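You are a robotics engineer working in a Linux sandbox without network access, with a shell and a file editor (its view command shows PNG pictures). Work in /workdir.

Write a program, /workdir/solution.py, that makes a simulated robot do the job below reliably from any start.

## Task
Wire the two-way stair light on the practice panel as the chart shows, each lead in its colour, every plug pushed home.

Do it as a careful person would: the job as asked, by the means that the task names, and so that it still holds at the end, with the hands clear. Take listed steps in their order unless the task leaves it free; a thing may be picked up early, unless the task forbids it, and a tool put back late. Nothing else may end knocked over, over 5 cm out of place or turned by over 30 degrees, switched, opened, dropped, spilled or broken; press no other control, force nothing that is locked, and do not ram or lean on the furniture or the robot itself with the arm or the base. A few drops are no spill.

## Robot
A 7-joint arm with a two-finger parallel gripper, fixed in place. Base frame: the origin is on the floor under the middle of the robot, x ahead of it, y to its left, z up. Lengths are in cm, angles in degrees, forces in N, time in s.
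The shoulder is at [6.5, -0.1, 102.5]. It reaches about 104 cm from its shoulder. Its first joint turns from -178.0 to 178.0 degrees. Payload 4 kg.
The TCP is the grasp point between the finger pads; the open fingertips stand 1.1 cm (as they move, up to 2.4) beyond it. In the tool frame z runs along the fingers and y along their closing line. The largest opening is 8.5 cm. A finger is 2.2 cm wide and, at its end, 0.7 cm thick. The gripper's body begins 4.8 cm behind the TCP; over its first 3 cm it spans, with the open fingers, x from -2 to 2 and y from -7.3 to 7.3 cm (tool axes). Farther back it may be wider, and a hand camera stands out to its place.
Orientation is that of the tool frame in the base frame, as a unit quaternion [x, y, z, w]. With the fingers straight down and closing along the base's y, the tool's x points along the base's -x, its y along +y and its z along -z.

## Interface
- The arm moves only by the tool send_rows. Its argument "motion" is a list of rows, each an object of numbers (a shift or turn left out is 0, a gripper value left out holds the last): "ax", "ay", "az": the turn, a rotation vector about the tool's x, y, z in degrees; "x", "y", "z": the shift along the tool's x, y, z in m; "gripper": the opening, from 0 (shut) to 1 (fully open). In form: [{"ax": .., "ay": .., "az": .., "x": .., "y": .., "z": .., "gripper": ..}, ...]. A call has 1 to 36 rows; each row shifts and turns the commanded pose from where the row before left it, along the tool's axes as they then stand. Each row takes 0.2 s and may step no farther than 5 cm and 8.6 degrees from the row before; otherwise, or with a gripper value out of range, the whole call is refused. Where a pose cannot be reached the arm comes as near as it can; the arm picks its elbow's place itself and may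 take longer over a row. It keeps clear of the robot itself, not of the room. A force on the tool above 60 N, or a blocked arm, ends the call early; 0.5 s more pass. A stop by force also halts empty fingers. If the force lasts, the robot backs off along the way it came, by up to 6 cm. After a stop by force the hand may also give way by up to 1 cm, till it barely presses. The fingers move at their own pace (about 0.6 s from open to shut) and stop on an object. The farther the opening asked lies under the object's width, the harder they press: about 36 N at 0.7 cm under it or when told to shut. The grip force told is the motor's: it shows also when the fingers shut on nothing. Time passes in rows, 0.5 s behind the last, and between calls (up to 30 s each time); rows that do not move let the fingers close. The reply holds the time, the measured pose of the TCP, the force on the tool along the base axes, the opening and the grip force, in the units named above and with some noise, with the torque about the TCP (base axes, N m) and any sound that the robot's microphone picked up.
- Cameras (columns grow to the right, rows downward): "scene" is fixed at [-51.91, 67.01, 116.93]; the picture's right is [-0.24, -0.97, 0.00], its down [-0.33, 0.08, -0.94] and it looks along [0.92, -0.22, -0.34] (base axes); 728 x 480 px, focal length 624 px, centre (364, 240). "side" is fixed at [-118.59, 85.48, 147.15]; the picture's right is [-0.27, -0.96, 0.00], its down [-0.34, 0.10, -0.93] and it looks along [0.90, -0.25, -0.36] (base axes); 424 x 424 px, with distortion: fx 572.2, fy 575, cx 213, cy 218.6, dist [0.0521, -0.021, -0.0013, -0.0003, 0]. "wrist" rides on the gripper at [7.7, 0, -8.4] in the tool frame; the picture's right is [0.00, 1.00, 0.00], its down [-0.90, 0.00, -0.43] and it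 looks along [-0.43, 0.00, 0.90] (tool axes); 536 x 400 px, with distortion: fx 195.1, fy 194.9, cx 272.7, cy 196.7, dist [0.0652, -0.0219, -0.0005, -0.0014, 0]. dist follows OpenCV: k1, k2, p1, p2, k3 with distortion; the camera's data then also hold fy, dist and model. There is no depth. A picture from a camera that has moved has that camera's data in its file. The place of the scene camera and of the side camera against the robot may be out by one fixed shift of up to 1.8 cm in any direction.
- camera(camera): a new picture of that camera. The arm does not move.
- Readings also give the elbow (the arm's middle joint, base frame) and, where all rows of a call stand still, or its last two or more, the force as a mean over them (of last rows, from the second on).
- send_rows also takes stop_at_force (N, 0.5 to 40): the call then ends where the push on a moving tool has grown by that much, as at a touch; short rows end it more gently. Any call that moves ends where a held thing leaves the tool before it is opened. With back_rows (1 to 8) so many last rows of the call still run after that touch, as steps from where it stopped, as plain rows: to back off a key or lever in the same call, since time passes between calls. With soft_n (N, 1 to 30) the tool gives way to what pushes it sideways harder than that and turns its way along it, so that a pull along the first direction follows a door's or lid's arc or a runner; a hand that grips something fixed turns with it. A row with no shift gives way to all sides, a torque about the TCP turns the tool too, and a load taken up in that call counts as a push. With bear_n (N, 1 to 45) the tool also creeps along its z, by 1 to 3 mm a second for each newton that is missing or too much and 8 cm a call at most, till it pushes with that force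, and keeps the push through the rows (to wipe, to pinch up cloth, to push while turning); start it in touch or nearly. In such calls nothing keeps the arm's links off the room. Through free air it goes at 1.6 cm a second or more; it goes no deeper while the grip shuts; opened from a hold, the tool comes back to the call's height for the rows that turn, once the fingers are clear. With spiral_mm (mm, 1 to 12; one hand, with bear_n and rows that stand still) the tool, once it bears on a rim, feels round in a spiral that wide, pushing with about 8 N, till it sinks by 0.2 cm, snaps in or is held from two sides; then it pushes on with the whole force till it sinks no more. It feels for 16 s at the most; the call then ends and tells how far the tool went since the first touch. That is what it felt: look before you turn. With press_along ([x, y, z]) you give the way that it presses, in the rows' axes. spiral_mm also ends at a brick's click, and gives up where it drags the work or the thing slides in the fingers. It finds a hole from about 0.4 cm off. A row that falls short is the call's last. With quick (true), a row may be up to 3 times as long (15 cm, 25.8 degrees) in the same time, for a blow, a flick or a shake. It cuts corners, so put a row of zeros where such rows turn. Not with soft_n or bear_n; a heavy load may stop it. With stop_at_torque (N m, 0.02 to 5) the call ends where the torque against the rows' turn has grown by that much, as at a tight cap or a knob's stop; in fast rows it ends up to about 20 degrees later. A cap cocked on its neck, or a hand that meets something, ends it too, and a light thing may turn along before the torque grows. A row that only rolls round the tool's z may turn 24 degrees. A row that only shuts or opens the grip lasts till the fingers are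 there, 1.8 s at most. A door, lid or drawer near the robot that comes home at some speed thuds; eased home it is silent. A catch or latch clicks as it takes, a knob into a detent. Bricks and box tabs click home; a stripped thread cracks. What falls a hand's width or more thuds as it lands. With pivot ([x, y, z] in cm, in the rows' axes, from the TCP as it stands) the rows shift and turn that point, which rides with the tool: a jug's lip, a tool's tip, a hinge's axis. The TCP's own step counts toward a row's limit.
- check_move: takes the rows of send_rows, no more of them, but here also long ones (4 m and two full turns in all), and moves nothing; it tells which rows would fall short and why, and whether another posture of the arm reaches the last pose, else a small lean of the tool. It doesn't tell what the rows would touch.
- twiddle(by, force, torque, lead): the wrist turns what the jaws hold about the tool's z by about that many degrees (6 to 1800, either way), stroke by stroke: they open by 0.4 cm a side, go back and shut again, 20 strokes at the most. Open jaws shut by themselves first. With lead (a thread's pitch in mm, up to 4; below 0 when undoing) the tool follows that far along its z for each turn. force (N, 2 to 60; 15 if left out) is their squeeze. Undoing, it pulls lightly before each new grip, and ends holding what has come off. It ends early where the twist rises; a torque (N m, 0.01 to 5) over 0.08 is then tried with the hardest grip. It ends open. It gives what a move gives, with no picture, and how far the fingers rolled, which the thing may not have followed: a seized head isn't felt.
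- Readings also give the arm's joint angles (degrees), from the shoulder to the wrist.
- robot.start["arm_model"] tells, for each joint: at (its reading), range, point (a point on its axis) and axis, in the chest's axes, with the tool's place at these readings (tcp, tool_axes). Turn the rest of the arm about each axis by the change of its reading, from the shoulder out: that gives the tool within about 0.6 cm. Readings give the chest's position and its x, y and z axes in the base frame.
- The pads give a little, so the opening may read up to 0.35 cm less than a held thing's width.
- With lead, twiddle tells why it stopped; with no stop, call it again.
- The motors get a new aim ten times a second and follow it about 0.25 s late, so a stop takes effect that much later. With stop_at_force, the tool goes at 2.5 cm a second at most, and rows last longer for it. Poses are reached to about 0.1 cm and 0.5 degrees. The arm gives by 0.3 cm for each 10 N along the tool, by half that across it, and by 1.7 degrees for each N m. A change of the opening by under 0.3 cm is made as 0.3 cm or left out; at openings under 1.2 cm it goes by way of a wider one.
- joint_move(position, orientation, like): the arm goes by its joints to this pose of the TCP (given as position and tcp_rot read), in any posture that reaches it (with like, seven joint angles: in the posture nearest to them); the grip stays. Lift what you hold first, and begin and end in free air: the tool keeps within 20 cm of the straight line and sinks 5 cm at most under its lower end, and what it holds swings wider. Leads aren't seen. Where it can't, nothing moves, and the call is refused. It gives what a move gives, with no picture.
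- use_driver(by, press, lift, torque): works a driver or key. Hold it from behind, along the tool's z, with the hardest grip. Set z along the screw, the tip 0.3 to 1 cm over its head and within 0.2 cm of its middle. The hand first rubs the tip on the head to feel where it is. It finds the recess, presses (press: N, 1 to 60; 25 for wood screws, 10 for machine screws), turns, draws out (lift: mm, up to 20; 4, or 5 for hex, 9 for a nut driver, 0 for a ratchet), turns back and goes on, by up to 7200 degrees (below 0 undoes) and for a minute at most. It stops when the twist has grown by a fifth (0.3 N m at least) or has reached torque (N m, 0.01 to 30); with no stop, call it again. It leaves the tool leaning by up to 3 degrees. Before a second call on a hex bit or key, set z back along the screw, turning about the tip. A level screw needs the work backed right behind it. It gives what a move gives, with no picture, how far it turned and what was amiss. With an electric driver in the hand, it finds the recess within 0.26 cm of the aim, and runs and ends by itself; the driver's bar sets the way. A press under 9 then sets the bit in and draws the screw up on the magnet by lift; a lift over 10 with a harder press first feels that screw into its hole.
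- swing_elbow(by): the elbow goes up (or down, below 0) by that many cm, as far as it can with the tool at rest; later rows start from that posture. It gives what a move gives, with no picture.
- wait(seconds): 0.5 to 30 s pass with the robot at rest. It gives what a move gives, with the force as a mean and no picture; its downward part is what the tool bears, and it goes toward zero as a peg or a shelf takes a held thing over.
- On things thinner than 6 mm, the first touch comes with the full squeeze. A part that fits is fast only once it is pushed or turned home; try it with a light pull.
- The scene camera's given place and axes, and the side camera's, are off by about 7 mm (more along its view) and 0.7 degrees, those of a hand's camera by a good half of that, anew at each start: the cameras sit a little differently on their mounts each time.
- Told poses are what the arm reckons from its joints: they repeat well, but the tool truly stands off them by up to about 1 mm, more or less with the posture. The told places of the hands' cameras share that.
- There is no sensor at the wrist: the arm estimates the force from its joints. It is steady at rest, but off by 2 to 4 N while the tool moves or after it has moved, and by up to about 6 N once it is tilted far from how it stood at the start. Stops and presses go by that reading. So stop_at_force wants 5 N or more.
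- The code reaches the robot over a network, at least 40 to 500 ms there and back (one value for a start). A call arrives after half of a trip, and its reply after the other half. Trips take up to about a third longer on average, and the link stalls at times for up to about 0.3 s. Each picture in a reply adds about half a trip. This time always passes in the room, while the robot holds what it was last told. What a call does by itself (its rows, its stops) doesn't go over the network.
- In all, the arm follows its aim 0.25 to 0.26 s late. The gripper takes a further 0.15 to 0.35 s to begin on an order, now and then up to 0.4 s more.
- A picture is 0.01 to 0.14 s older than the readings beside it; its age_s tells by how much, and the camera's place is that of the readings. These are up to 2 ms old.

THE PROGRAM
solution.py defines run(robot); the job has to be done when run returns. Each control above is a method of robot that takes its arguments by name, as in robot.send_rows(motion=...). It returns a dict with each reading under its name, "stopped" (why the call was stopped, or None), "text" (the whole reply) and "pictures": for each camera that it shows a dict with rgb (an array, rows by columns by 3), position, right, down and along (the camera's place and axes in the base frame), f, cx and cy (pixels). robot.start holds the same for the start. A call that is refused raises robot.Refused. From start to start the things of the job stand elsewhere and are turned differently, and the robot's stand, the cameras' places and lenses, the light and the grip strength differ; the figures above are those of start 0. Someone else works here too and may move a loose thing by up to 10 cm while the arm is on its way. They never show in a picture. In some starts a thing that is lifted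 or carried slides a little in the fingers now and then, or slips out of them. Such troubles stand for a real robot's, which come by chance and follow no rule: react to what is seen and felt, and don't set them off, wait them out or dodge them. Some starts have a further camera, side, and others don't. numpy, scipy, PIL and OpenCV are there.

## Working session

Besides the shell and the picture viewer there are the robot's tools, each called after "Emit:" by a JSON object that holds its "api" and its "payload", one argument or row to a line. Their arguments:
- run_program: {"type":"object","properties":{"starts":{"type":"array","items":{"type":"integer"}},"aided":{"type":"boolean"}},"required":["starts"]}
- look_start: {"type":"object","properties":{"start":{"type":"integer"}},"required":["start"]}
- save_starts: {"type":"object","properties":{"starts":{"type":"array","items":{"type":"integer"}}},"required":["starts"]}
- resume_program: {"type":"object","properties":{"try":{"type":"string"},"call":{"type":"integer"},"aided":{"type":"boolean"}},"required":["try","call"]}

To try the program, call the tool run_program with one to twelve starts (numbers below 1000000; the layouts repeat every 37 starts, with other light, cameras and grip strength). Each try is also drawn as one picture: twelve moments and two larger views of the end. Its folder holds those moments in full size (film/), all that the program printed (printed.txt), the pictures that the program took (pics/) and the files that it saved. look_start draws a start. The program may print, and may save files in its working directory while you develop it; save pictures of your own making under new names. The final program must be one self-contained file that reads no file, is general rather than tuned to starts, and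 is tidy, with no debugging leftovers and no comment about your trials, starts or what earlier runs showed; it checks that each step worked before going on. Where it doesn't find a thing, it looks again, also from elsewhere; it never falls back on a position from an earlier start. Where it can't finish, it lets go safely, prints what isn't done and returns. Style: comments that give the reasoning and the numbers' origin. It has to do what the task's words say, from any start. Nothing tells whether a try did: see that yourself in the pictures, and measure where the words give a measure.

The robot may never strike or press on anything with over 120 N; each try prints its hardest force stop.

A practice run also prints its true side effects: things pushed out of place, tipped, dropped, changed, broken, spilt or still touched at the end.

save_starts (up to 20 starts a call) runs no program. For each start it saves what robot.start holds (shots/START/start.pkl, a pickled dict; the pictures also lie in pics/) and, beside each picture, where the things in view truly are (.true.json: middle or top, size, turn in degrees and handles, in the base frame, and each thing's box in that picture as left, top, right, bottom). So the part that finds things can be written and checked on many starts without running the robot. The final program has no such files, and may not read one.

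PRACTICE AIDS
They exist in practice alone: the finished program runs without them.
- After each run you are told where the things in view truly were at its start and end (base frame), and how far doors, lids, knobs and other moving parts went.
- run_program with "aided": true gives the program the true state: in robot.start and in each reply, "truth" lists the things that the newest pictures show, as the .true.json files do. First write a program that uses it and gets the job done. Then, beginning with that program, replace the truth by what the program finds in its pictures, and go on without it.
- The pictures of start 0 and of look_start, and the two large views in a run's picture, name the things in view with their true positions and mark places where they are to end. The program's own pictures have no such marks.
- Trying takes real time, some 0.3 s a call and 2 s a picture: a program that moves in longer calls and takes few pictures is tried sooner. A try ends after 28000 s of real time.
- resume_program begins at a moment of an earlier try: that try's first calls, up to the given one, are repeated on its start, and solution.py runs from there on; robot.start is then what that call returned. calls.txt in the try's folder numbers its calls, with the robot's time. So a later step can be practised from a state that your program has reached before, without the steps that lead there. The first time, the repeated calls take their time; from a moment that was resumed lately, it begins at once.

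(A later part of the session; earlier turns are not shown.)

```bash
cd /workdir; cat dev/src/50_plan.py
```

```text
# ---------------------------------------------------------------- planning
Grasp = namedtuple("Grasp", "cost plug normal angle depth mirrored skew")
# The waypoints are tool poses with the plug held; a towed plug is held by its cord.
Plan = namedtuple("Plan", "grasp socket waypoints landing towed", defaults=[None, None])
STAND_OFF = 6.5       # from here the hand camera sees the whole plug above the fingers
HELD = 1.3            # the opening on a plug
SHORT, LONG = 24.0, 42.0                                # the cords' lengths
# Room for the cords' arches over the panel, which the empty hand goes round.
ARCHES = np.array([[-21.0, -10.0, TABLE], [19.0, 12.0, 15.0]])


def cord_length(colour):
    return LONG if colour in ("black", "green") else SHORT


def seated_plug(socket):
    return Plug(SOCKETS[socket][2], PLACE[socket] + FRONT * UP, -UP, 1.0)


def standing_plug(socket):
    """A plug that rests on the socket's catch, 0.45 short of home."""
    return seated_plug(socket)._replace(p=seated_plug(socket).p + 0.45 * UP)


def socket_of(plug):
    """The socket that the plug's pin stands in, if any."""
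    gaps = np.linalg.norm(plug.p - GRID - (FRONT + 0.4) * UP, axis=1)
    return list(SOCKETS)[gaps.argmin()] if gaps.min() < 1.3 and plug.axis[2] < -0.9 else None


def landing_spot(socket, landing):
    """Where to set the other plug down: before the socket, but well off the panel's corners."""
    return np.array([np.clip(PLACE[socket][0], -10, 9), landing, 0])


def stacked(poses):
    return Pose(np.array([pose.p for pose in poses]), np.array([pose.R for pose in poses]))


def grasp_pose(grasp):
    """The tool pose that takes a plug, coming from -normal at `angle` to the pin's direction.

    The fingers' far corner reaches `depth` past the plug's axis. The middle of their end sits
    0.25 behind the plug's middle, which keeps them 0.4 over the panel when it is home; 0.75 for
    a plug in a socket, which may stand higher than it seems. With a skew, the closing fingers
    swing the plug round by so much.
    """
    sine, cosine = np.sin(np.radians(grasp.angle)), np.cos(np.radians(grasp.angle))
    axis = grasp.plug.axis
    normal = unit(grasp.normal - axis * (grasp.normal @ axis))
    middle = grasp.plug.p - (0.75 if socket_of(grasp.plug) else 0.25) * axis
    skew = np.radians(grasp.skew)
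    axis = axis * np.cos(skew) + np.cross(normal, axis) * np.sin(skew)
    z = cosine * axis + sine * normal
    x = (cosine * normal - sine * axis) * (-1 if grasp.mirrored else 1)
    end = middle + (grasp.depth - FINGER_HALF * abs(cosine)) * normal
    return Pose(end - FINGER_END * z, np.c_[x, np.cross(z, x), z])


def opening_for(skew):
    """A plug that lies askew between the fingers takes 1 cm more room at 30 degrees."""
    return OPEN + abs(skew) / 30


def in_hand(plug, pose):
    """The plug in the tool frame, once the fingers have centred it."""
    flat = np.array([1.0, 0.0, 1.0])
    return plug._replace(p=(plug.p - pose.p) @ pose.R * flat, axis=unit(plug.axis @ pose.R * flat))


def tip_of(plug):
    return plug.p + TIP * plug.axis


def holding(held, tip, R):
    """The tool pose, turned as R, that has the held plug's tip at `tip`."""
    return Pose(tip - R @ tip_of(held), R)


def backed_off(pose, distance=STAND_OFF):
    return Pose(pose.p - distance * pose.R[:, 2], pose.R)


def hand_corners(poses, opening=OPEN):
    corners = box_corners(hand_boxes(opening))
    return poses.p[:, None, None] + np.einsum("nij,bkj->nbki", poses.R, corners)


def surroundings_distance(chart, points):
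    """Distance from the chart and the wall, less what their places may be off by."""
    return np.minimum(chart_distance(chart, points) - 1.5, WALL - 4 - points[..., 0])


def box_gaps(poses, boxes, points):
    """Signed distances (box, pose, point) of points from boxes that ride on the tool."""
    local = np.einsum("nji,nkj->nki", poses.R, points - poses.p[:, None]).astype(np.float32)
    return np.array([box_distance(local, *box.astype(np.float32)) for box in boxes])


class Room:
    """What the hand must not touch, and the cords and loose plugs that it had better not."""

    def __init__(self, chart, seated, clutter):
        self.chart, self.clutter = chart, clutter         # clutter: x, y, z, weight, colour
        (x0, y0, _), (x1, y1, _) = PANEL
        rim = [(x, y, 0, 0) for x in np.linspace(x0, x1, 62) for y in (y0, y1)]
        rim += [(x, y, 0, 0) for x in (x0, x1) for y in np.linspace(y0, y1, 34)]
        rim += [(*chart.p + chart.R @ [side * CHART_SIZE[0] / 2, up, 0], 1.0)
                for side in (-1, 1) for up in np.linspace(0, CHART_SIZE[1], 16)]
        plugs = [(*PLACE[socket] + z * UP, radius) for socket in seated
                 for z, radius in ((0.7, 0.95), (1.6, 0.95), (2.5, 0.95), (3.6, 0.6))]
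        self.things = np.concatenate([FITTINGS + [0, 0, 0, 0.5], np.reshape(plugs, (-1, 4))])
        self.spheres = np.concatenate([rim, self.things])

    def clearance(self, poses, opening):
        """Room left round the hand; the fingertips may go near, its bulk has to stay off."""
        boxes = hand_boxes(opening)
        spare = np.interp(-boxes[:, 1, 2], [-2.4, -1.4, 3.3, 24], [0, 0.1, 0.4, 1.5])
        corners = hand_corners(poses, opening)
        gaps = np.minimum(solid_distance(corners), surroundings_distance(self.chart, corners))
        others = (box_gaps(poses, boxes, self.spheres[:, :3]) - self.spheres[:, 3]).min(2).T
        return (np.minimum(gaps.min(2), others) - spare).min(1)

    def plug_clearance(self, poses, held):
        """Room left round the plug in the fingers."""
        line = along_plug(held, [-2, -0.5, 1, 2.2])
        points = poses.p[:, None] + np.einsum("nij,kj->nki", poses.R, line)
        gaps = np.minimum(sphere_distance(points, self.things), solid_distance(points))
        return gaps.min(1) - BODY_R

    def crowding(self, poses, opening, sweep=0.0, spare=None):
        """How much cord the hand meets on its last `sweep` cm; between the fingers it is worst."""
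        clutter = self.clutter
        clutter = clutter[np.linalg.norm(clutter[:, None, :3] - poses.p[::8], axis=-1).min(1) < 16]
        if spare is not None:
            line = along_plug(spare, np.arange(-4.5, 3, 0.5))
            clutter = clutter[np.linalg.norm(clutter[:, None, :3] - line, axis=-1).min(1) > 1.15]
        reach = opening / 2 + 0.7
        jaws = [(-FINGER_HALF, -reach, -3), (FINGER_HALF, reach, FINGER_END)]
        boxes = np.concatenate([[jaws], hand_boxes(opening)[2:-1]])
        boxes[:, 0, 2] -= sweep
        touch = np.clip(0.6 - box_gaps(poses, boxes, clutter[:, :3]) / 0.8, 0, 1)
        return np.maximum(3 * touch[0], touch.max(0)) @ clutter[:, 3]


class Planner:
    """Chooses how to take a plug and the way to carry it."""

    def __init__(self, arm, room, mishaps):
        self.arm, self.room, self.mishaps = arm, room, mishaps

    def strain(self, poses):
        """A cost for poses near the joints' ends, and for those where something went wrong."""
        margin = self.arm.margin(*poses)
        cost = np.where(margin > 3, np.maximum(14 - margin, 0) / 6, np.inf)
        for mishap in self.mishaps:
            turned = np.linalg.norm(poses.R - mishap.R, axis=(1, 2))       # 0.5 is 20 degrees
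            cost += 3 * np.exp(-(turned / 0.5) ** 2 - np.sum((poses.p - mishap.p) ** 2, 1) / 4)
        return cost

    def grasps(self, plug, angles, mirrored=(False,), skew=0):
        """The ways to take a plug, best first, each as deep as there is room for."""
        below = unit(-UP + plug.axis * plug.axis[2] + [0, 1e-4, 0])
        normals = [Rotation.from_rotvec(plug.axis * a, degrees=True).apply(below)
                   for a in np.arange(-180, 180, 12)]
        grasps = [Grasp(0, plug, normal, angle, 0.55, mirror, skew)
                  for normal in normals for angle in angles for mirror in mirrored]
        poses = stacked([grasp_pose(grasp) for grasp in grasps])
        cost = np.maximum(self.strain(poses), self.strain(
            Pose(poses.p - STAND_OFF * poses.R[:, :, 2], poses.R)))
        cost[poses.R[:, 2, 2] > -0.1] = np.inf
        best = {}
        # A deeper hold resists turning better, but needs some room for errors of sight.
        for depth, room, penalty in ((0.5, 0.05, 0.9), (0.8, 0.25, 0.3), (1.1, 0.3, 0.0)):
            alive = np.nonzero(np.isfinite(cost))[0]
            if not len(alive):
                break
            poses = stacked([grasp_pose(grasps[i]._replace(depth=depth)) for i in alive])
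            clearance = self.room.clearance(poses, opening_for(skew))
            crowding = self.room.crowding(poses, opening_for(skew), STAND_OFF, plug)
            for i, gap, crowd in zip(alive, clearance, crowding):
                total = cost[i] + penalty + crowd + 2 * max(0.3 - gap, 0)
                if gap < room:
                    cost[i] = np.inf
                elif i not in best or total < best[i].cost:
                    best[i] = grasps[i]._replace(cost=total, depth=depth)
        return sorted(best.values(), key=lambda grasp: grasp.cost)

    def insertions(self, socket, grasp, headings):
        """What it costs to push a plug so held into the socket with each of these headings."""
        held = in_hand(grasp.plug, grasp_pose(grasp))
        tip = tip_of(seated_plug(socket))
        poses = stacked([holding(held, tip, orient([h, 0, grasp.angle])) for h in headings])
        cost = np.maximum(self.strain(poses), self.strain(Pose(poses.p + 4 * UP, poses.R)))
        cost += self.room.crowding(poses, OPEN, STAND_OFF, grasp.plug) / 3
        room = self.room.clearance(poses, OPEN)
        behind = self.room.clearance(Pose(poses.p - 3 * poses.R[:, :, 2], poses.R), OPEN)
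        cost += 10 * np.maximum(0.33 - room, 0)
        return np.where(np.minimum(room, behind) > 0.15, cost, np.inf)

    def carry_cost(self, grasp, waypoints, anchor):
        """The cost of a way from the grasp on; anchor is the lead's other end, if that is fixed."""
        start = grasp_pose(grasp)
        held = in_hand(grasp.plug, start)
        route = self.arm.route(waypoints, tip_of(held), 2.5, start)
        poses = stacked(route)
        strain = self.strain(poses).max()
        if np.isinf(strain) or self.room.clearance(poses, HELD).min() < 0.05:
            return np.inf
        if self.room.plug_clearance(poses, held)[1:-2].min(initial=1) < 0.1:
            return np.inf
        if anchor is not None:
            # The cord needs some 4 cm to turn out of the two sleeves.
            sleeves = poses.p + poses.R @ along_plug(held, SLEEVE)
            spans = np.linalg.norm(sleeves - along_plug(anchor, SLEEVE), axis=1)
            if spans.max() > max(cord_length(anchor.colour) - 4, spans[0] + 0.5):
                return np.inf
        crowding = self.room.crowding(poses, HELD, 0, grasp.plug).mean()
        return strain + 0.02 * len(route) + crowding / 2

    def lifted(self, grasp):
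        pose = grasp_pose(grasp)
        if socket_of(grasp.plug):
            return Pose(pose.p + 3.0 * UP, pose.R)
        return Pose(pose.p + 2.5 * UP - 1.0 * unit(pose.R[:, 2] * [1, 1, 0.5]), pose.R)

    def ways_to_socket(self, grasp, socket, heading, landing):
        """Ways to the socket through a gate before it. With a landing (its y), the lead's other
        plug is lifted clear of the other leads and set down there, in front of the panel."""
        lifted = self.lifted(grasp)
        held = in_hand(grasp.plug, grasp_pose(grasp))
        tip, place = lifted.p + lifted.R @ tip_of(held), PLACE[socket]
        final = orient([heading, 0, grasp.angle])
        hover = [holding(held, place + z * UP, final) for z in (2.0, 0.7)]
        upright = orient([angles_of(lifted.R)[0], 0, 0])
        if socket_of(grasp.plug) == socket and landing is None:
            yield [lifted, *hover]

        def at(point, z, R):
            return holding(held, np.r_[point[:2], z], R)

        for lean in (grasp.angle, grasp.angle - 25, 10):
            R = orient([heading, 0, lean])
            if landing is not None:
                # The cord arches over, so the other plug hangs 7.5 ahead of the hand: 14 below
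                # an upright plug's tip, 24 below a level one's.
                spot = landing_spot(socket, landing)
                gate = spot - 7.5 * level(heading)
                touch = TABLE + 14 + 10 * np.sin(np.radians(grasp.angle - lean))
                halfway = at((spot + place) / 2 - 2 * level(heading), 5,
                             orient([heading, 0, (lean + 2 * grasp.angle) / 3]))
                for first in (lifted.R, upright):
                    yield [lifted, at(tip, touch + 6.5, first), at(gate, touch + 3.5, R),
                           at(gate, touch - 3, R), halfway, *hover]
                continue
            for before, z in itertools.product((3.0, 8.0), (2.0, 6.0)):
                gate = at(place - before * level(heading), z, R)
                up = at(tip, max(z, tip[2]), lifted.R)
                yield [lifted, up, gate, *hover]
                if abs(tip[0] - place[0]) > 12:
                    # A far way may go round the front of the panel, past the finished leads.
                    front = at([(tip[0] + place[0]) / 2, -11.0], z + 2, orient([90, 0, 10]))
                    yield [lifted, up, front, gate, *hover]

    def folding(self, plug, socket, headings, landing):
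        """A cost for headings that would fold a short lead's cord under its first plug.

        The cord keeps curving to the side that it lay on. It swings clear of the socket if the
        hand heads straight there from the landing spot, or is turned to that same side.
        """
        swing = wrap(headings - heading_of(PLACE[socket] - landing_spot(socket, landing)))
        cord = self.room.clutter[self.room.clutter[:, 4] == COLOURS.index(plug.colour)]
        behind, left = np.array([-plug.axis, np.cross(plug.axis, UP)]) @ (cord[:, :3] - plug.p).T
        curl = cord[:, 3] @ (left * (abs(behind - 5.5) < 8.5) * (abs(left) < 7) * (cord[:, 2] < -2))
        against = abs(swing) if socket_of(plug) else -np.sign(curl) * swing
        return np.maximum(against - 15, 0) / 6

    def plans(self, plugs, sockets, anchor, landing):
        """Plans to put one of the plugs into one of the sockets, best first."""
        headings, options = np.arange(-20, 201, 10), []
        for plug in plugs:
            grasps = self.grasps(plug, (48, 56, 64, 72, 80))[:60 if socket_of(plug) else 24]
            for socket, (angle, group) in itertools.product(sockets, [
                    (a, [g for g in grasps if g.angle == a]) for a in {g.angle for g in grasps}]):
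                put = self.insertions(socket, max(group, key=lambda g: g.depth), headings)
                put += abs(headings - 90) / 70 + abs(angle - 64) / 20
                put += np.linalg.norm(PLACE[socket] - plug.p) / 15
                if landing is not None:
                    put += self.folding(plug, socket, headings, landing)
                    # From an outer socket the cord may pull the other plug round the corner.
                    put += 3 * (abs(PLACE[socket][0]) > 10)
                for grasp in group:
                    twist = wrap(headings - angles_of(grasp_pose(grasp).R)[0])
                    # A plug that is put in anew is turned, or its cord would fall as before.
                    costs = abs(twist - 70) / 15 if socket_of(plug) else abs(twist) / 90
                    costs += grasp.cost + put + 4 * max(0.85 - plug.quality, 0)
                    options += [(costs[i], grasp, socket, headings[i])
                                for i in np.argsort(costs)[:4] if np.isfinite(costs[i])]
        options.sort(key=lambda option: option[0])
        for first in range(0, min(len(options), 48), 4):
            batch = []
            for cost, grasp, socket, heading in options[first:first + 4]:
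                ways = list(self.ways_to_socket(grasp, socket, heading, landing))
                costs = [cost + self.carry_cost(grasp, way, anchor) for way in ways]
                best = np.argmin(costs)
                if np.isfinite(costs[best]):
                    priced = grasp._replace(cost=costs[best])
                    batch.append(Plan(priced, socket, ways[best], landing))
            yield from sorted(batch, key=lambda plan: plan.grasp.cost)

    def way_out(self, plan):
        """A route up to the socket from a place to leave a plug that will not go in, or None.

        Put back near the bench's edge, a lead swings its other plug over it and follows. So that
        plug stays where it has landed, and this one is left 9 cm beside it.
        """
        if plan.landing is None or plan.grasp.plug.p[1] > BENCH_FRONT + 13:
            return None
        held, hover = in_hand(plan.grasp.plug, grasp_pose(plan.grasp)), plan.waypoints[-2]
        x, options = landing_spot(plan.socket, plan.landing)[0], []
        for side, lean in itertools.product((-9, 9), (plan.grasp.angle, 20)):
            R = orient([angles_of(hover.R)[0], 0, lean])
            over, down = (holding(held, np.array([x + side, -11.5, z]), R) for z in (3, TABLE + 0.5))
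            cost = (self.carry_cost(plan.grasp, plan.waypoints[:-1] + [over, down], None)
                    + self.room.crowding(stacked([down]), OPEN, STAND_OFF, plan.grasp.plug)[0])
            options.append((cost, [down] + self.arm.route([over, hover], start=down)))
        cost, route = min(options, key=lambda option: option[0])
        return route if np.isfinite(cost) else None

    def free_places(self, plug, anchor, tilt, slack):
        """Places and headings on the table from which a plug is easy to take, with their costs.

        A tethered cord is left with `slack`, for its bends.
        """
        grid = np.mgrid[-38:39:2.0, -17:8:2.0, -180:180:15].reshape(3, -1).T
        headings = grid[:, 2:]
        axes = orient(headings * [1, 0, 0] + [0, 0, 90 - tilt])[:, :, 2]
        places = np.c_[grid[:, :2], np.full(len(grid), TABLE + max(LYING, 0.1 - TIP * axes[0, 2]))]
        line = places[:, None] + axes[:, None] * np.array([-7, -4.5, -2, 0, 2.5])[:, None]
        way = np.linalg.norm(places - plug.p, axis=1)
        good = np.all(box_distance(line, *PANEL) > ([0, 0.6, 2.5, 4, 5] if tilt else 3), 1)
        good &= (line[:, :, 1].min(1) > BENCH_FRONT + 2.5) & (way > 2.5)
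        if anchor is not None:
            span = np.linalg.norm(line[:, 1] - along_plug(anchor, SLEEVE), axis=1)
            good &= span < cord_length(plug.colour) - slack
        places, headings, line = places[good], headings[good], line[good]
        turning = abs(wrap(headings[:, 0] - heading_of(plug.axis))) * np.linalg.norm(plug.axis[:2])
        cost = way[good] / 12 + turning / 70
        # The cord may turn the plug a little when it is let go, and it lands a little off.
        for off in (-20, 20):
            R = orient(headings * [1, 0, 0] + [180 + off, 0, tilt - 24])
            cost += self.strain(Pose(places + 2 * unit(places - self.arm.shoulder) + 3 * UP, R))
        clutter = self.room.clutter
        clutter = clutter[np.linalg.norm(clutter[:, :3] - plug.p, axis=1) > 2.5]
        for k, weight in enumerate((0.05, 0.15, 0.6, 0.8, 0.3)):
            near = cKDTree(line[:, k]).sparse_distance_matrix(
                cKDTree(clutter[:, :3]), 2.8, output_type="coo_matrix")
            np.add.at(cost, near.row, weight * clutter[near.col, 3] * (2.8 - near.data))
        best = np.argsort(cost)[:1000]
        return places[best], turn("Z", headings[best]), cost[best]

    def set_downs(self, grasp, pose, free, towed=None):
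        """The best plans to end at free places; pose holds the plug at the origin, along x."""
        places, spins, costs = free
        ends = Pose(places + spins @ pose.p, spins @ pose.R)
        costs = costs + self.strain(ends) + grasp.cost + abs(grasp.angle - 90) / 40
        return [Plan(grasp._replace(cost=costs[i]), None, [Pose(ends.p[i], ends.R[i])],
                     towed=towed)
                for i in np.argsort(costs)[:20] if np.isfinite(costs[i])]

    def completed(self, plans, anchor):
        """Those of the plans, best first, that have a way from the grasp to their end."""
        for plan in sorted(plans, key=lambda plan: plan.grasp.cost)[:200]:
            lifted, down = self.lifted(plan.grasp), plan.waypoints[-1]
            if self.room.clearance(stacked([down]), OPEN)[0] < 0.1:
                continue
            for rise in (4.0, 9.0):
                over = Pose(down.p + rise * UP, down.R)
                up = Pose(np.r_[lifted.p[:2], max(lifted.p[2], over.p[2])], lifted.R)
                if np.isfinite(self.carry_cost(plan.grasp, [lifted, up, over, down], anchor)):
                    yield plan._replace(waypoints=[lifted, up, over, down])
                    break

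    def moves(self, plugs, anchor):
        """Plans, best first, to take a plug any way at all and lay it down more handily."""
        plans = []
        for plug in plugs:
            # On a short, tethered cord a plug does not lie flat: the cord holds its rear up.
            tilt = 30 if anchor is not None and cord_length(plug.colour) == SHORT else 0
            free = self.free_places(plug, anchor, tilt, 8)
            laid = plug._replace(p=0.25 * UP, axis=orient([0, 0, 90 - tilt])[:, 2])
            # Far out the hand has to lean outward, whichever way the plug lies: hence the skews.
            for skew in (0, -20, 20, -35, 35):
                for grasp in self.grasps(plug, range(60, 136, 15), (False, True), skew)[:6]:
                    grasp = grasp._replace(cost=grasp.cost + abs(skew) / 6, depth=0.5)
                    pose = grasp_pose(grasp._replace(plug=laid, normal=-UP, skew=0))
                    plans += self.set_downs(grasp, pose, free)
        yield from self.completed(plans, anchor)

    def tows(self, plugs, anchor, sights, cord):
        """Plans, best first, to take a plug by its cord and draw it to a free place."""
        plans = []
        for plug in plugs:
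            free = self.free_places(plug, anchor, 0, 5.5)
            unturn = turn("Z", -heading_of(plug.axis))
            for handle in handles(sights, plug, cord):
                for grasp in self.grasps(handle, (60, 90, 120), (False, True))[:4]:
                    # The nearer the plug, the better it follows.
                    grasp = grasp._replace(cost=grasp.cost + np.linalg.norm(handle.p - plug.p) / 2)
                    p, R = grasp_pose(grasp)
                    pose = Pose(unturn @ (p - plug.p) + 0.8 * UP, unturn @ R)
                    plans += self.set_downs(grasp, pose, free, plug)
        yield from self.completed(plans, anchor)
```

```bash
cd /workdir; cat dev/src/60_job.py
```

```text
# ---------------------------------------------------------------- getting about and looking
TABLE_AREAS = [np.array([x, y, TABLE]) for x, y in ((-34, -2), (0, -12), (32, -2))]
ELEVATIONS = (45, 57, 70, 85)                 # of the hand camera's looks


def log(*args):
    pass


class Scout:
    """Moves the empty hand, looks, and keeps what is known of the bench."""

    def __init__(self, robot):
        self.robot, self.arm = robot, Arm(robot)
        self.mount, self.chart = np.zeros(6), None
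        self.seated = []                                    # sockets whose plugs are home
        self.loose = {colour: [] for colour in COLOURS}     # loose plugs as last seen
        self.cords = {}                                     # each colour's cells in the last look
        self.clutter = np.zeros((0, 5))                     # lumps of all leads on the bench

    @property
    def room(self):
        return Room(self.chart, self.seated, self.clutter)

    def headroom(self, poses):
        corners = hand_corners(poses).reshape(len(poses.p), -1, 3)
        return np.minimum(np.minimum(box_distance(corners, *ARCHES), corners[..., 2] - 4),
                          surroundings_distance(self.chart, corners) - 2).min(1)

    def raised(self, pose, height=ARCHES[1, 2] + 1):
        lowest = hand_corners(stacked([pose]))[..., 2].min()
        return Pose(pose.p + max(height - lowest, 0) * UP, pose.R)

    def above(self, pose):
        """Poses over the arches, within reach, from which to come down on a pose."""
        heading, _, lean = angles_of(pose.R)
        inward = unit((self.arm.shoulder - pose.p) * [1, 1, 0])
        eased = orient([heading, 0, np.clip(lean, 5, 25)])
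        options = [self.raised(Pose(pose.p + shift * inward, R))
                   for shift in (0, 5, 10, 16, -6) for R in (pose.R, eased)]
        return [option for option in options if self.arm.margin(*option)[0] > 3][:2]

    def home(self, toward):
        """A pose high up at easy reach; joint_move may sink 5 cm from it and still be clear."""
        outward = heading_of(toward - self.arm.shoulder)
        place = np.r_[(self.arm.shoulder + 44 * level(outward))[:2], ARCHES[1, 2] + 9]
        return Pose(place, orient([outward, 0, 0]))

    def ways_to(self, goal):
        """Ways for the empty hand: straight if that is clear, else over everything."""
        arm, room = self.arm, self.room
        ways = [[goal]] if self.headroom(stacked(arm.route([goal]))).min() > 0 else []
        ends = list(itertools.product(self.above(arm.pose), self.above(goal)))
        ways += [[up, down, goal] for up, down in ends]
        ways += [[up, self.home((up.p + down.p) / 2), down, goal] for up, down in ends]
        for way in ways:
            poses = stacked(arm.route(way, step=4.5))
            if (arm.margin(*poses)[1:].min(initial=9) > 0
                    and room.clearance(poses, OPEN)[1:].min(initial=9) > 0.1):
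                yield way

    def travel(self, goal, onward=()):
        """Take the empty hand to goal, if from there it can also go on through `onward`."""
        arm, onward = self.arm, list(onward)
        if self.headroom(stacked([arm.pose]))[0] > 0:
            arm.lift_elbow()
        for afresh in (arm.wound_up, True):
            if afresh and not self.unwind(goal.p):
                return False
            for way in itertools.islice(self.ways_to(goal), 3):
                route = arm.route(way, step=4.5)
                if arm.can_follow(route + onward):
                    if arm.follow(route):
                        log("travel stopped", arm.reading["stopped"])
                        break
                    # The arm picks its posture as it goes, so the way on is checked once more.
                    if not onward or ((afresh or not arm.wound_up) and arm.can_follow(onward)):
                        return True
                    log("recheck failed", arm.wound_up)
                    break
            if afresh or not self.above(goal):
                return False

    def unwind(self, toward):
        """Give the joints their full travel back, high over the table."""
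        arm = self.arm
        for up in self.above(arm.pose)[:1]:
            arm.follow(arm.route([up]))
        arm.follow(arm.route([self.raised(arm.pose, ARCHES[1, 2] + 6)]))
        return arm.change_posture(self.home(toward))

    def picture(self):
        return Sight(self.robot.camera(camera="wrist")["pictures"]["wrist"])

    def placed(self, sight):
        return sight.place(self.mount, self.arm.origin, self.arm.axes).analyse(self.chart)

    def look_at(self, target, count=4, closest=25, turned=0, elevations=ELEVATIONS):
        """Pictures of a place from directions well apart, as near as the arm can get."""
        outward = heading_of(target - self.arm.shoulder)
        options = list(itertools.product(np.arange(-105, 106, 15) + outward + turned,
                                         elevations, closest + np.array([0, 4, 9, 15])))
        poses = stacked([self.arm.looking(target, *option) for option in options])
        eyes = poses.p + poses.R @ CAMERA
        directions = unit(eyes - target)
        lines = target + 0.7 * UP + directions[:, None] * np.arange(2, 9)[:, None]
        usable = ((self.arm.margin(*poses) > 8) & (self.headroom(poses) > 0)
                  & (box_distance(lines, *PANEL).min(1) > 0))
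        merit = np.array([-1.3 * distance - 0.06 * abs(heading - outward - turned)
                          for heading, _, distance in options])
        apart, sights = np.full(len(options), 50.0), []
        for _ in range(count + 4):
            if len(sights) == count or not usable.any():
                break
            way = np.linalg.norm(poses.p - self.arm.pose.p, axis=1)
            i = np.where(usable, merit + apart - 0.1 * way, -np.inf).argmax()
            usable &= angle_between(directions, directions[i]) > 12
            if self.travel(Pose(poses.p[i], poses.R[i])):
                sights.append(self.picture())
                apart = np.minimum(apart, angle_between(directions, directions[i]))
        return sights

    def take_in(self, sights, colours, centre, radius):
        """Bring the clutter, and the loose plugs of these colours, up to date round a place."""
        def within(points):
            return np.linalg.norm((points - centre)[:, :2], axis=1) < radius

        def covered(points):
            return (np.sum([sight.shows(points) for sight in sights], 0) >= 2) & within(points)

        low, high = np.r_[centre[:2] - radius, TABLE + 0.4], np.r_[centre[:2] + radius, 19]
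        clutter = [self.clutter[~covered(self.clutter[:, :3])]] if len(self.clutter) else []
        found = []
        for colour in COLOURS:
            cells, thickness, views = carve(sights, colour, low, high)
            keep = (within(cells) & (cells[:, 1] > BENCH_FRONT - 3)
                    & (chart_distance(self.chart, cells) > 1))
            cells, thickness, views = cells[keep], thickness[keep], views[keep]
            self.cords[colour] = cells[views >= 2]
            clutter.append(lumps(cells, thickness, views, colour))
            if colour in colours:
                fixed = [seated_plug(socket) for socket in self.seated] + found
                low_down = cells[:, 2] < 9
                plugs = find_plugs(sights, colour, cells[low_down], thickness[low_down], fixed)
                self.loose[colour] = plugs + [plug for plug in self.loose[colour]
                                              if not covered(plug.p[None])[0]]
                found += plugs
        self.clutter = np.concatenate(clutter)
        return found

    def survey(self, colour, target, turned):
        sights = [self.placed(sight) for sight in self.look_at(target, turned=turned)]
        return sights, self.take_in(sights, [colour], target, 26) if len(sights) > 1 else []

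    def sight_panel(self):
        """The panel's rough place, from the first pictures or else by looking round."""
        views = [View(picture) for picture in self.robot.start["pictures"].values()]
        matches = [match_panel(view) for view in views]
        for heading in (0, 45, -45, 90, -90):
            if max(match.score for match in matches) >= FOUND:
                break
            # No farther out and no lower than the hand stands at the start.
            place = SHOULDER + 40 * level(heading) + 10 * UP
            self.arm.change_posture(Pose(place, orient([heading, 0, 25])))
            views.append(self.picture())
            matches.append(match_panel(views[-1]))
        best = max(matches, key=lambda match: match.score)
        if best.score < FOUND:
            raise Trouble("the panel is not to be seen")
        for view, match in zip(views, matches):
            match = match if match.score >= FOUND else best
            view.place(np.zeros(6), match.origin, turn("Z", match.heading))
        self.arm.set_frame(best.origin, best.heading)
        self.chart = find_chart(views)
        return best

    def map_bench(self):
        """Find the panel, measure it from close by, and find the leads round it."""
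        rough = self.sight_panel()
        self.arm.grip(OPEN)
        self.unwind(np.zeros(3))
        sights = []
        for turned in (0, 7, -5):
            sights += self.look_at(np.array([-1.0, -2.0, 0.0]), 4, 30, turned)
            for area in TABLE_AREAS[::2]:
                sights += self.look_at(area, 3, 32, turned)
            fit = calibrate(sights, rough.origin, rough.heading)
            if fit is not None:
                break
        else:
            raise Trouble("the hand camera's views of the sockets do not agree")
        self.mount, origin, heading = fit
        self.arm.set_frame(origin, heading)
        sights = [sight.place(self.mount, origin, self.arm.axes) for sight in sights[-10:]]
        self.chart = find_chart(sights)
        self.take_in([self.placed(sight) for sight in sights], COLOURS, np.zeros(3), 58)

    def inspect(self, place=np.zeros(3), elevations=ELEVATIONS):
        """Look the panel over, and strike off the sockets that have lost their plugs."""
        sights = list(map(self.placed, self.look_at(place + 2 * UP, 5, 27, 0, elevations)))
        if len(sights) < 2:
            raise Trouble("the panel cannot be looked over")
        self.take_in(sights, [], place, 26)
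        self.seated = [socket for socket in self.seated if not missing(sights, seated_plug(socket))]
        log("inspected", len(self.seated))
        return sights
```

```bash
cd /workdir; cat dev/src/70_wire.py
```

```text
# ---------------------------------------------------------------- the job
# The chart's connections, from the back row to the front: the hand comes from the front, so it
# never has to reach over a finished lead.
CONNECTIONS = [("fuse IN", "supply L"), ("switch B C", "lamp L"), ("switch A C", "fuse OUT"),
               ("switch A 1", "switch B 1"), ("switch A 2", "switch B 2"),
               ("supply N", "lamp N"), ("lamp E", "supply E")]
# Where (y) to set a short lead's second plug down, between the panel and the bench's edge.
LANDINGS = (-12.0, -14.5, -10.0)


class Lead:
    """What is known of the lead that is being wired."""

    def __init__(self, sockets):
        self.sockets, self.colour = sockets, SOCKETS[sockets[0]][2]
        self.middle = np.mean([PLACE[socket] for socket in sockets], 0)
        self.short = cord_length(self.colour) == SHORT
        self.place = None                     # where the plug to be taken next should be
        self.standing = None                  # the socket that it stands in without being home
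        self.others = []                      # the plugs of other leads of its colour
        self.attempts = 0
        self.fumbles = 0                      # attempts since a plug was last got hold of
        self.landings = itertools.cycle(LANDINGS)


class Job(Scout):
    def __init__(self, robot):
        super().__init__(robot)
        self.mishaps = []                     # poses where something went wrong
        self.hindered = []                    # sockets where a plug had to be drawn out again
        self.leads = [Lead(sockets) for sockets in CONNECTIONS]
        self.popped = False

    @property
    def planner(self):
        return Planner(self.arm, self.room, self.mishaps)

    # ------------------------------------------------------------ handling a plug
    def approach(self, plans):
        """Go to the stand-off of the first plan that the arm can follow to its end."""
        for plan in itertools.islice(plans, 6):
            start = grasp_pose(plan.grasp)
            held = in_hand(plan.grasp.plug, start)
            # A hard push has the arm aim some 4 cm below the last waypoint.
            last = plan.waypoints[-1]
            push = [Pose(last.p - 4 * UP, last.R)] if plan.socket else []
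            onward = [start] + self.arm.route(plan.waypoints + push, tip_of(held), start=start)
            log("plan", plan)
            if self.travel(backed_off(start), onward):
                return plan
        return None

    def take(self, grasp, sights):
        """Look once more, close the fingers on the plug, and tell how it sits in them."""
        arm, plug = self.arm, grasp.plug
        close = self.placed(self.picture())
        depth, known = close.depth_in(plug.colour, along_plug(plug, np.linspace(-1.2, 0.6, 5)))
        if (known.sum() > 1 and np.median(depth[known]) < 0.1) or not true_colour([close], plug):
            raise Trouble("the plug has been moved")
        if not socket_of(plug):
            outline = Outline(sights + [close], plug.colour, plug.p)
            plug = Plug(plug.colour, *outline.settle(plug.p, plug.axis), plug.quality)
            log("refit", plug.p - grasp.plug.p, angle_between(plug.axis, grasp.plug.axis))
        pose = grasp_pose(grasp._replace(plug=plug))
        if grasp.skew:
            arm.grip(opening_for(grasp.skew))
        arm.move([backed_off(pose, 1.5)], step=2.5)
        arm.follow(arm.route([pose], step=0.5), stop_at_force=10)
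        if np.linalg.norm(arm.pose.p - pose.p) > 0.7 and plug.p[2] < TABLE + 1:
            self.slide_aside(plug)
            raise Trouble("something lay under the fingers")
        arm.grip(0)
        log("gripped", arm.opening, arm.pose.p - pose.p)
        if not 1.0 < arm.opening < 1.6:
            raise Trouble("the fingers did not close on the plug alone")
        return in_hand(plug, arm.pose)

    def slide_aside(self, plug):
        """Press lightly on what a finger has landed on, and slide it along past the plug."""
        arm, along = self.arm, unit(plug.axis * [1, 1, 0])
        # Forward is best, which draws its cord after it; but not up against the panel.
        shifts = sorted((4.5 * along, -4.5 * along),
                        key=lambda shift: box_distance(plug.p + 1.6 * shift, *PANEL) < 3)
        for shift in shifts:
            route = arm.route([arm.shifted(shift)], step=0.3)
            if (self.room.clearance(stacked(route), OPEN).min() > 0
                    and route[-1].p[1] > BENCH_FRONT + 3):
                arm.bear(8, [{}] * 4 + arm.rows(route))
                log("slid", shift, arm.pose.p - route[-1].p, arm.force)
                break
        arm.move([backed_off(arm.pose, 2)])

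    def tow(self, plan):
        """Move a plug by its cord, gently; the next look shows how it has come to lie."""
        arm = self.arm
        arm.follow(arm.route([grasp_pose(plan.grasp)], step=0.5), stop_at_force=10)
        arm.grip(0)
        log("cord", arm.opening, arm.pose.p - grasp_pose(plan.grasp).p)
        if arm.opening > 1.0:
            raise Trouble("the fingers did not close on the cord alone")
        arm.follow(arm.route(plan.waypoints, step=0.5), stop_at_force=10)
        log("towed", arm.reading["stopped"])

    def tip(self, held):
        return self.arm.pose.p + self.arm.pose.R @ tip_of(held)

    def depth_of(self, held):
        """How far the held plug's tip is below the panel's top."""
        return -self.tip(held)[2]

    def find_hole(self, held, socket):
        """Lower the pin into the socket as far as the catch; on the rim, feel round for the hole.

        A plug can only turn in the fingers about their closing line, and its cord turns it so
        that the pin points toward the hand. Such a pin jams some 0.6 deep, until the hand, drawn
        back over the socket, levers the plug upright.
        """
        arm, R = self.arm, self.arm.pose.R
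        ahead = level(angles_of(R)[0])
        for offset in (0, 0.7, 0, -0.7, 1.3):
            spot = PLACE[socket] + offset * ahead
            if self.depth_of(held) > -0.4:
                # A cocked pin sticks in the hole's mouth, and takes a firm pull.
                arm.follow(arm.route([arm.shifted((self.depth_of(held) + 1.5) * UP)]))
                arm.move([holding(held, spot + z * UP, R) for z in (1.5, 0.7)])
            arm.follow(arm.route([holding(held, spot - 0.9 * UP, R)], step=0.15), stop_at_force=8)
            log("lowered", self.depth_of(held), arm.force)
            if self.depth_of(held) < 0.7:
                arm.bear(10, [{}] * 10, spiral_mm=7)
                log("spiral", self.tip(held) - PLACE[socket], arm.reading["stopped"])
            off = (self.tip(held) - PLACE[socket]) @ ahead
            if 0.4 < self.depth_of(held) < 0.8 and off > 0.25:
                back = arm.route([arm.shifted(-(off + 0.4) * ahead)], step=0.1)
                arm.bear(10, arm.rows(back) + [{}] * 3)
                log("levered", (self.tip(held) - PLACE[socket]) @ ahead, self.depth_of(held))
            if self.depth_of(held) > 0.45:
                return
        raise Trouble("the pin does not find the hole")

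    def press(self, force, idle_force):
        """Bring the push on the plug to this force, straight down; tell how far the hand sank.

        Arm and pads together give 0.04 cm per newton along the tool and 0.06 across it. The
        sideways force is kept at nothing, because it would jam the pin.
        """
        arm, before = self.arm, self.arm.pose
        give = 0.06 * np.eye(3) - 0.02 * np.outer(before.R[:, 2], before.R[:, 2])
        arm.lean(give @ (arm.force - idle_force - force * UP))
        log("pushed", arm.force - idle_force, self.depth_of(HELD_PLUG[0]), arm.heard)
        return before.p[2] - arm.pose.p[2]

    def can_press(self):
        """Not once the fingers have lost the plug, or have slid down it as far as the panel."""
        arm = self.arm
        lowest = hand_corners(stacked([arm.pose]), HELD)[0, 0, :, 2].min()
        return arm.opening > 1.0 and lowest > 0.12

    def push_home(self, idle_force):
        """Press harder each time, until the plug snaps in; tell whether it went freely."""
        arm, freely = self.arm, True
        for force in (14, 21, 27, 33, 39, 45, 50, 50):
            if "snap" in arm.heard or not self.can_press():
                break
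            # Under a hard push a plug jumps the last 0.45; onto a cord it only creeps.
            freely = self.press(force, idle_force) > 0.3 or force < 39
            if arm.reading["stopped"]:
                break
        # The snap comes up to 0.3 short of home: press on until the plug sinks no more.
        for force in (27, 33, 39):
            if "snap" not in arm.heard or not self.can_press():
                break
            if self.press(force, idle_force) < 0.12:
                break
        for _ in range(2):
            if (arm.force - idle_force)[2] > 7:
                self.press(3, idle_force)
        return freely

    def insert(self, held, socket):
        """Put the plug into the socket; draw it out again, twice at most, if it is hindered."""
        arm, idle_force = self.arm, self.arm.force
        self.find_hole(held, socket)
        log("held", held)
        if self.push_home(idle_force) or self.hindered.count(socket) >= 2:
            return
        self.hindered.append(socket)
        arm.lean(4 * UP)
        if "pop" in arm.heard or "snap" not in arm.heard:
            arm.heard = ""
            raise Trouble("something is caught under the plug")
        if arm.opening > 1.0 and not arm.reading["stopped"]:
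            # It is latched and does not come: make good what the pull has loosened.
            arm.lean(-4 * UP)
            self.push_home(idle_force)

    def carry_out(self, plan, held):
        """Take the held plug where the plan says. If that fails on the way, put it back."""
        arm, socket, waypoints = self.arm, plan.socket, plan.waypoints
        if socket is not None:
            # Stand the plug upright over the socket as it truly sits in the fingers.
            R = orient([angles_of(waypoints[-1].R)[0], 0, angle_between(held.axis, UP)])
            waypoints = waypoints[:-2] + [holding(held, PLACE[socket] + z * UP, R)
                                          for z in (2.0, 0.7)]
        route = [arm.shifted(0.3 * UP)] + arm.route(waypoints, tip_of(held), 2.5)
        arrived = False
        try:
            self.carry(route[1:])
            arrived = True
            if socket is not None:
                self.insert(held, socket)
        except Trouble:
            if arm.opening > 1.0 and "left the tool" not in (arm.reading["stopped"] or ""):
                failed_at = arm.pose
                self.retrace((self.planner.way_out(plan) if arrived else None) or route)
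                self.mishaps.append(failed_at)
            raise

    def retrace(self, route):
        """Go back to a route's beginning, if need be past poses where the arm gets stuck."""
        for skipped in (0, 1, 3):
            first = max(nearest(route, self.arm.pose) - skipped, 0)
            if not self.arm.follow(self.arm.route(route[first::-1])):
                break

    def carry(self, route):
        stopped = self.arm.follow(route)
        if stopped or self.arm.opening < 1.0:
            raise Trouble(f"the plug did not arrive: {stopped or 'it slipped out'}")

    def let_go(self):
        self.arm.grip(OPEN)
        self.arm.follow(self.arm.route([backed_off(self.arm.pose)], step=2.0))

    # ------------------------------------------------------------ wiring a lead
    def free(self, lead):
        return [socket for socket in lead.sockets if socket not in self.seated]

    def anchor(self, lead):
        """The lead's plug that is home already, if there is one."""
        return next((seated_plug(s) for s in lead.sockets if s in self.seated), None)

    def handiest(self, lead):
        """Where the best loose plug to begin the lead with was last seen."""
        planner = self.planner

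        def bother(plug):
            grasps = planner.grasps(plug, (56, 72)) or [
                grasp._replace(cost=grasp.cost + 2) for grasp in planner.grasps(plug, (90, 120))]
            return ((grasps[0].cost if grasps else 15) + np.linalg.norm(plug.p - lead.middle) / 4
                    + 25 * max(0.8 - plug.quality, 0))

        plugs = self.loose[lead.colour]
        return min(plugs, key=bother).p if plugs else None

    def far_end(self, lead, plugs, fussy):
        """Which of the plugs hangs on the cord that comes out of the lead's seated plug.

        Those that lie as they did before the lead was lifted belong to other leads. Among the
        rest it is the one with an unbroken way along the cord.
        """
        length, sleeve = cord_length(lead.colour), along_plug(self.anchor(lead), SLEEVE)
        plugs = [plug for plug in plugs
                 if np.linalg.norm(along_plug(plug, SLEEVE) - sleeve) < length + 1
                 and not any(np.linalg.norm(plug.p - old.p) < 1.0 and plug.axis @ old.axis > 0.9
                             for old in lead.others)]
        if not plugs:
            return []
        ends = [along_plug(plug, SLEEVE) for plug in plugs]
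        gaps = np.maximum(ways_along(self.cords[lead.colour], sleeve, ends) - length, 0)
        log("gaps", gaps)
        best = np.argmin(gaps / 4 - [40 * min(plug.quality, 0.85) for plug in plugs])
        return [] if fussy and lead.others and gaps[best] > 25 else [plugs[best]]

    def seek(self, lead):
        """Look for the lead's next plug where it should be, then all round; give the sights too.

        The first round passes over doubtful plugs: shadows can look like black ones.
        """
        anchor = self.anchor(lead)
        places = [self.handiest(lead) if lead.place is None else lead.place]
        if anchor is not None:
            places += [anchor.p + [x, y, 0] for x, y in ((0, -9), (-9, 2), (9, 2))]
        places = [place for place in places + TABLE_AREAS if place is not None]
        for count, place in enumerate(2 * places):
            fussy = count < len(places)
            for _ in range(3):
                turned = 5 * ((lead.attempts + count) % 3 - 1)        # no look twice the same
                sights, plugs = self.survey(lead.colour, place, turned)
                log("found", self.free(lead), place, plugs)
                for socket in self.free(lead):
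                    plug = standing_plug(socket)
                    if socket in map(socket_of, plugs) or (
                            socket == lead.standing and not missing(sights, plug)):
                        return sights, [plug]
                plugs = [plug for plug in plugs if plug.quality > 0.7 or not fussy]
                if anchor is not None:
                    plugs = self.far_end(lead, plugs, fussy)
                close = [plug for plug in plugs if np.linalg.norm(plug.p - place) < 12]
                if close:
                    return sights, close
                if not plugs:
                    break
                place = max(plugs, key=lambda plug: plug.quality).p
        lead.attempts += 4
        raise Trouble(f"no {lead.colour} plug is to be seen")

    def choose(self, lead, sights, plugs):
        """Settle on a plan for one of the plugs and go to its stand-off."""
        planner, anchor, standing = self.planner, self.anchor(lead), socket_of(plugs[0])
        if standing in lead.sockets:
            return self.approach(planner.plans(plugs, [standing], anchor, None))
        landing = next(lead.landings) if lead.short and anchor is None else None
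        direct = planner.plans(plugs, self.free(lead), anchor, landing)
        moves = planner.moves(plugs, anchor)
        tows = planner.tows(plugs, anchor, sights, self.cords[lead.colour])
        # What has failed twice is put last; every fourth time the cord is left alone, too.
        for plans in [[direct, moves, tows], [direct, moves, tows], [tows, direct, moves],
                      [direct, moves]][lead.fumbles % 4]:
            plan = self.approach(plans)
            if plan is not None:
                return plan
        if anchor is not None:
            # The loose end lies where the fingers cannot get at it: begin the lead anew.
            self.seated.remove(socket_of(anchor))
            plan = self.approach(
                self.planner.plans([anchor], lead.sockets, None, next(lead.landings)))
            if plan is None:
                self.seated.append(socket_of(anchor))
        return plan

    def set_apart(self, lead, taken):
        """Before a lead is first lifted, note the plugs of its colour that are not on it."""
        plugs = [plug for plug in self.loose[lead.colour]
                 if plug.quality > 0.7 and np.linalg.norm(plug.p - taken.p) > 1]
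        if plugs:
            ways = ways_along(self.cords[lead.colour], along_plug(taken, SLEEVE),
                              [along_plug(plug, SLEEVE) for plug in plugs])
            # A gap in the cord as seen leaves the nearest plug as the likeliest.
            doubts = np.minimum(ways, 40) / 4 + [np.linalg.norm(plug.p - taken.p) for plug in plugs]
            if doubts.min() < 22:
                del plugs[doubts.argmin()]
        waiting = sum(len(self.free(other)) for other in self.leads
                      if other.colour == lead.colour and other is not lead)
        lead.others = sorted(plugs, key=lambda plug: -plug.quality)[:waiting]

    def advance(self, lead):
        """Bring one plug of the lead into its socket, or else to a better place."""
        arm = self.arm
        sights, plugs = self.seek(lead)
        lead.place, lead.standing = plugs[0].p, None
        plan = self.choose(lead, sights, plugs)
        lead.fumbles += 1
        if plan is None:
            raise Trouble("there is no way to take the plug")
        taken = plan.towed or plan.grasp.plug
        stood_in = socket_of(taken)
        if self.anchor(lead) is None and not stood_in:
            self.set_apart(lead, taken)
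        self.loose[lead.colour] = list(lead.others)
        self.heed_pops()
        try:
            if plan.towed:
                held = taken._replace(p=(taken.p - grasp_pose(plan.grasp).p) @ arm.pose.R)
                self.tow(plan)
            else:
                held = self.take(plan.grasp, sights)
                lead.fumbles = 0
                self.carry_out(plan, held)
            lead.place = arm.pose.p + arm.pose.R @ held.p
            if plan.socket is not None and "snap" not in arm.heard:
                lead.standing = plan.socket
                raise Trouble("the plug did not snap home")
        except Trouble:
            self.mishaps.append(arm.pose)
            lead.place = arm.pose.p * [1, 1, 0]
            raise
        finally:
            if stood_in:
                arm.heard = arm.heard.replace("pop", "", 1)
            self.let_go()
        if plan.socket is not None:
            self.seated.append(plan.socket)
            lead.place = PLACE[plan.socket] * [0.8, 0, 0] + [0, -7, -1] if lead.short else taken.p

    def gauge(self, lead):
        """Have a plug of a short lead put in anew, twice at most, if it does not stay quite home.

        It can snap in over its own folded cord, which then lifts it by the catch's play of 0.3.
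        """
        sights = self.inspect(lead.middle, (40, 48))
        for socket in lead.sockets:
            log("height", socket, height_over_home(sights, socket))
            if (not self.free(lead) and self.hindered.count(socket) < 2
                    and height_over_home(sights, socket) > 0.21):
                self.hindered.append(socket)
                self.seated.remove(socket)
                lead.place, lead.standing = PLACE[socket], socket
                raise Trouble("a plug is not quite home")

    def heed_pops(self):
        """Forget what has been heard, but for a pop: that is a seated plug coming out."""
        self.popped |= "pop" in self.arm.heard
        self.arm.heard = ""

    def wire(self):
        """Work on the first unfinished lead, until a last look shows every plug in its socket."""
        checked = False
        while True:
            self.heed_pops()
            lead = next((lead for lead in self.leads
                         if self.free(lead) and lead.attempts < 16), None)
            if self.popped or (lead is None and not checked):
                self.inspect()
                self.popped, checked = False, True
                continue
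            if lead is None:
                return
            lead.attempts, checked = lead.attempts + 1, False
            try:
                self.advance(lead)
                if lead.short and not self.free(lead):
                    self.gauge(lead)
            except (Trouble, self.robot.Refused) as trouble:
                log("trouble", trouble)
                print(" to ".join(lead.sockets) + ":", trouble)


def run(robot):
    job = Job(robot)
    try:
        job.map_bench()
        job.wire()
        job.unwind(np.zeros(3))
    except (Trouble, robot.Refused) as trouble:
        print(trouble)
    empty = [socket for socket in SOCKETS if socket not in job.seated]
    print("Not wired: " + ", ".join(empty) if empty else "All 14 plugs are home.")
```

```bash
cd /workdir; cat dev/resume.py; cat dev/rec.py; cat build.sh final.sh lg.sh; cat dev/ed.py
```

```text
def run(robot):
    REC[0]=rb=Rec(robot); job=Job(rb); arm=job.arm
    job.map_bench()
    Y=job.loose['yellow']
    for k in range(2):
        a=max(Y,key=lambda p:p.p[0]*(1-2*k)); b=min([p for p in Y if p is not a],key=lambda p:np.linalg.norm(p.p-a.p))
        mid=a._replace(p=(a.p+b.p)/2); g=Grasp(0,mid,-UP,80,0.4,False,0); pose=grasp_pose(g)
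        if not job.travel(backed_off(pose)): continue
        arm.grip(7); arm.move([backed_off(pose,-0.2)]); arm.grip(2.3); log('squeezed',arm.opening); arm.grip(4); arm.move([backed_off(pose)]); arm.grip(OPEN)
    job.leads=[job.leads[1]]+job.leads[3:5]
    job.inspect=lambda:None
    _choose=job.choose; done=set()
    def choose(lead,sights,plugs):
        if job.anchor(lead) is not None and lead.sockets not in done and not socket_of(plugs[0]):
            done.add(lead.sockets); lead.fumbles=2; log('FORCED TOW')
        return _choose(lead,sights,plugs)
    job.choose=choose
    try: job.wire()
    except Exception: P(traceback.format_exc()); print('CRASH')
    print(job.seated)


# ================= development harness =================
import pickle, time, traceback
np.set_printoptions(precision=2, suppress=True, linewidth=200)
OUT=open('out.txt','w'); T0=time.time()
def P(*a): print(*a,file=OUT,flush=True)
class Rec:
    def __init__(s,robot):
        s._r=robot; s.start=robot.start; s.Refused=robot.Refused; s.n=0; s.f=open('rec.pkl','wb'); s.dump('start',{},robot.start); s.truth=robot.start.get('truth')
    def dump(s,name,kw,rep):
        r=dict(rep)
        if r.get('pictures'): r['pictures']={c:{**p,'rgb':cv2.imencode('.png',p['rgb'])[1]} for c,p in r['pictures'].items()}
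        pickle.dump((name,kw,r),s.f); s.f.flush()
    def __getattr__(s,name):
        def call(**kw):
            s.n+=1
            try: rep=getattr(s._r,name)(**kw)
            except s.Refused as e:
                P('  #%d'%s.n,name,'REFUSED',e); s.dump(name,kw,{'refused':str(e)}); raise
            s.dump(name,kw,rep); s.truth=rep.get('truth',s.truth)
            if 'position' in rep:
                extra=[l for l in rep['text'].splitlines() if 'heard' in l or 'since the' in l]
                P('  #%d'%s.n,name[:5],len(kw.get('motion',[])),{k:v for k,v in kw.items() if k in('bear_n','stop_at_force')} or '','t',rep['t'],'p',rep['position'],'F',rep['contact_force'],'w',rep['grip_width'],'q',[round(v) for v in rep['joint angles']],*extra,(rep['stopped'] or '')[:90])
            elif name=='check_move': P('  #%d'%s.n,'check',rep['text'][:200])
            else: P('  #%d'%s.n,name,kw,'real %.0f'%(time.time()-T0))
            return rep
        return call
def fmt(x):
    if isinstance(x,Plug): return '%s%s%s q%.2f'%(x.colour[0],x.p.round(1),x.axis,x.quality)
    if isinstance(x,Plan):
        g=x.grasp; return 'c%.1f %s a%d d%.1f m%d pick%s -> %s %s %s n%d'%(g.cost,fmt(g.plug),g.angle,g.depth,g.mirrored+abs(g.skew),angles_of(grasp_pose(g).R).round(),x.socket,x.waypoints[-1].p.round(1),angles_of(x.waypoints[-1].R).round(),len(x.waypoints))
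    if isinstance(x,list): return '['+' | '.join(fmt(y) for y in x)+']'
    if isinstance(x,float): return '%.2f'%x
    return str(x)
REC=[None]
HELD_PLUG=[None]
def log(*a):
    if a[0]=='held': HELD_PLUG[0]=a[1]; return
    P('@%d %.0fs'%(REC[0].n if REC[0] else 0,time.time()-T0),*[fmt(x) for x in a])
_take_in=Scout.take_in
def take_in(self,sights,colours,centre,radius):
    if REC[0]:
        pickle.dump(dict(views=[dict(rgb=cv2.imencode('.png',v.rgb)[1],focal=v.focal,centre=v.centre,dist=v.dist,told=tuple(v.told),p=v.p,R=v.R) for v in sights],colours=colours,centre=centre,radius=radius,seated=self.seated,chart=tuple(self.chart),origin=self.arm.origin,axes=self.arm.axes,mount=self.mount,clutter=self.clutter,loose={c:[tuple(p) for p in l] for c,l in self.loose.items()},reading={k:v for k,v in self.arm.reading.items() if k not in('pictures',)}),open('look%03d.pkl'%REC[0].n,'wb'))
    r=_take_in(self,sights,colours,centre,radius)
    if radius>50: log('all',r)
    return r
Scout.take_in=take_in
_run=run
def run(robot):
    REC[0]=Rec(robot)
    try: _run(REC[0])
    except Exception: P(traceback.format_exc()); print('CRASH')
cd /workdir; cat dev/src/*.py dev/rec.py $1 > solution.py; python -m py_compile solution.py
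cd /workdir; python - <<'PY'
import glob,re
s=''.join(open(f).read() for f in sorted(glob.glob('dev/src/*.py')))
s=s.replace('def log(*args):\n    pass\n\n\n','')
s=''.join(l for l in s.splitlines(True) if not re.match(r'\s*log\(',l))
assert 'log(' not in s and 'HELD_PLUG' not in s
open('solution.py','w').write(s)
PY
python -m py_compile solution.py; wc -l solution.py
#!/bin/bash
# lg.sh run from to [pattern to drop]
awk -v a=${2:-0} -v b=${3:-9999} '/^@/{n=substr($1,2)+0; if(n>=a&&n<=b)print} /^Trace|Error/{print}' /workdir/runs/$1/out.txt | grep -v "${4:-refit\|gripped}" | sed -E 's/ +/ /g; s/\[ /[/g; s/ \]/]/g; s/^(@[0-9]+) [0-9]+s/\1/; s/; the commanded.*//; s/the arm was stopped: stopped //; s/-0\. /0 /g; s/\. / /g; s/\.\]/]/g' | cut -c1-${W:-210}
class Ed:
    def __init__(s,f): s.f='/workdir/dev/src/'+f; s.s=open(s.f).read()
    def __enter__(s): return s
    def __exit__(s,t,*a):
        if t is None: open(s.f,'w').write(s.s)
    def rep(s,a,b):
        assert s.s.count(a)==1,(s.s.count(a),a); s.s=s.s.replace(a,b)
    def span(s,a,b,new):
        assert s.s.count(a)==1,(s.s.count(a),a); i=s.s.index(a); j=s.s.index(b,i+1) if b else len(s.s); s.s=s.s[:i]+new+s.s[j:]
```

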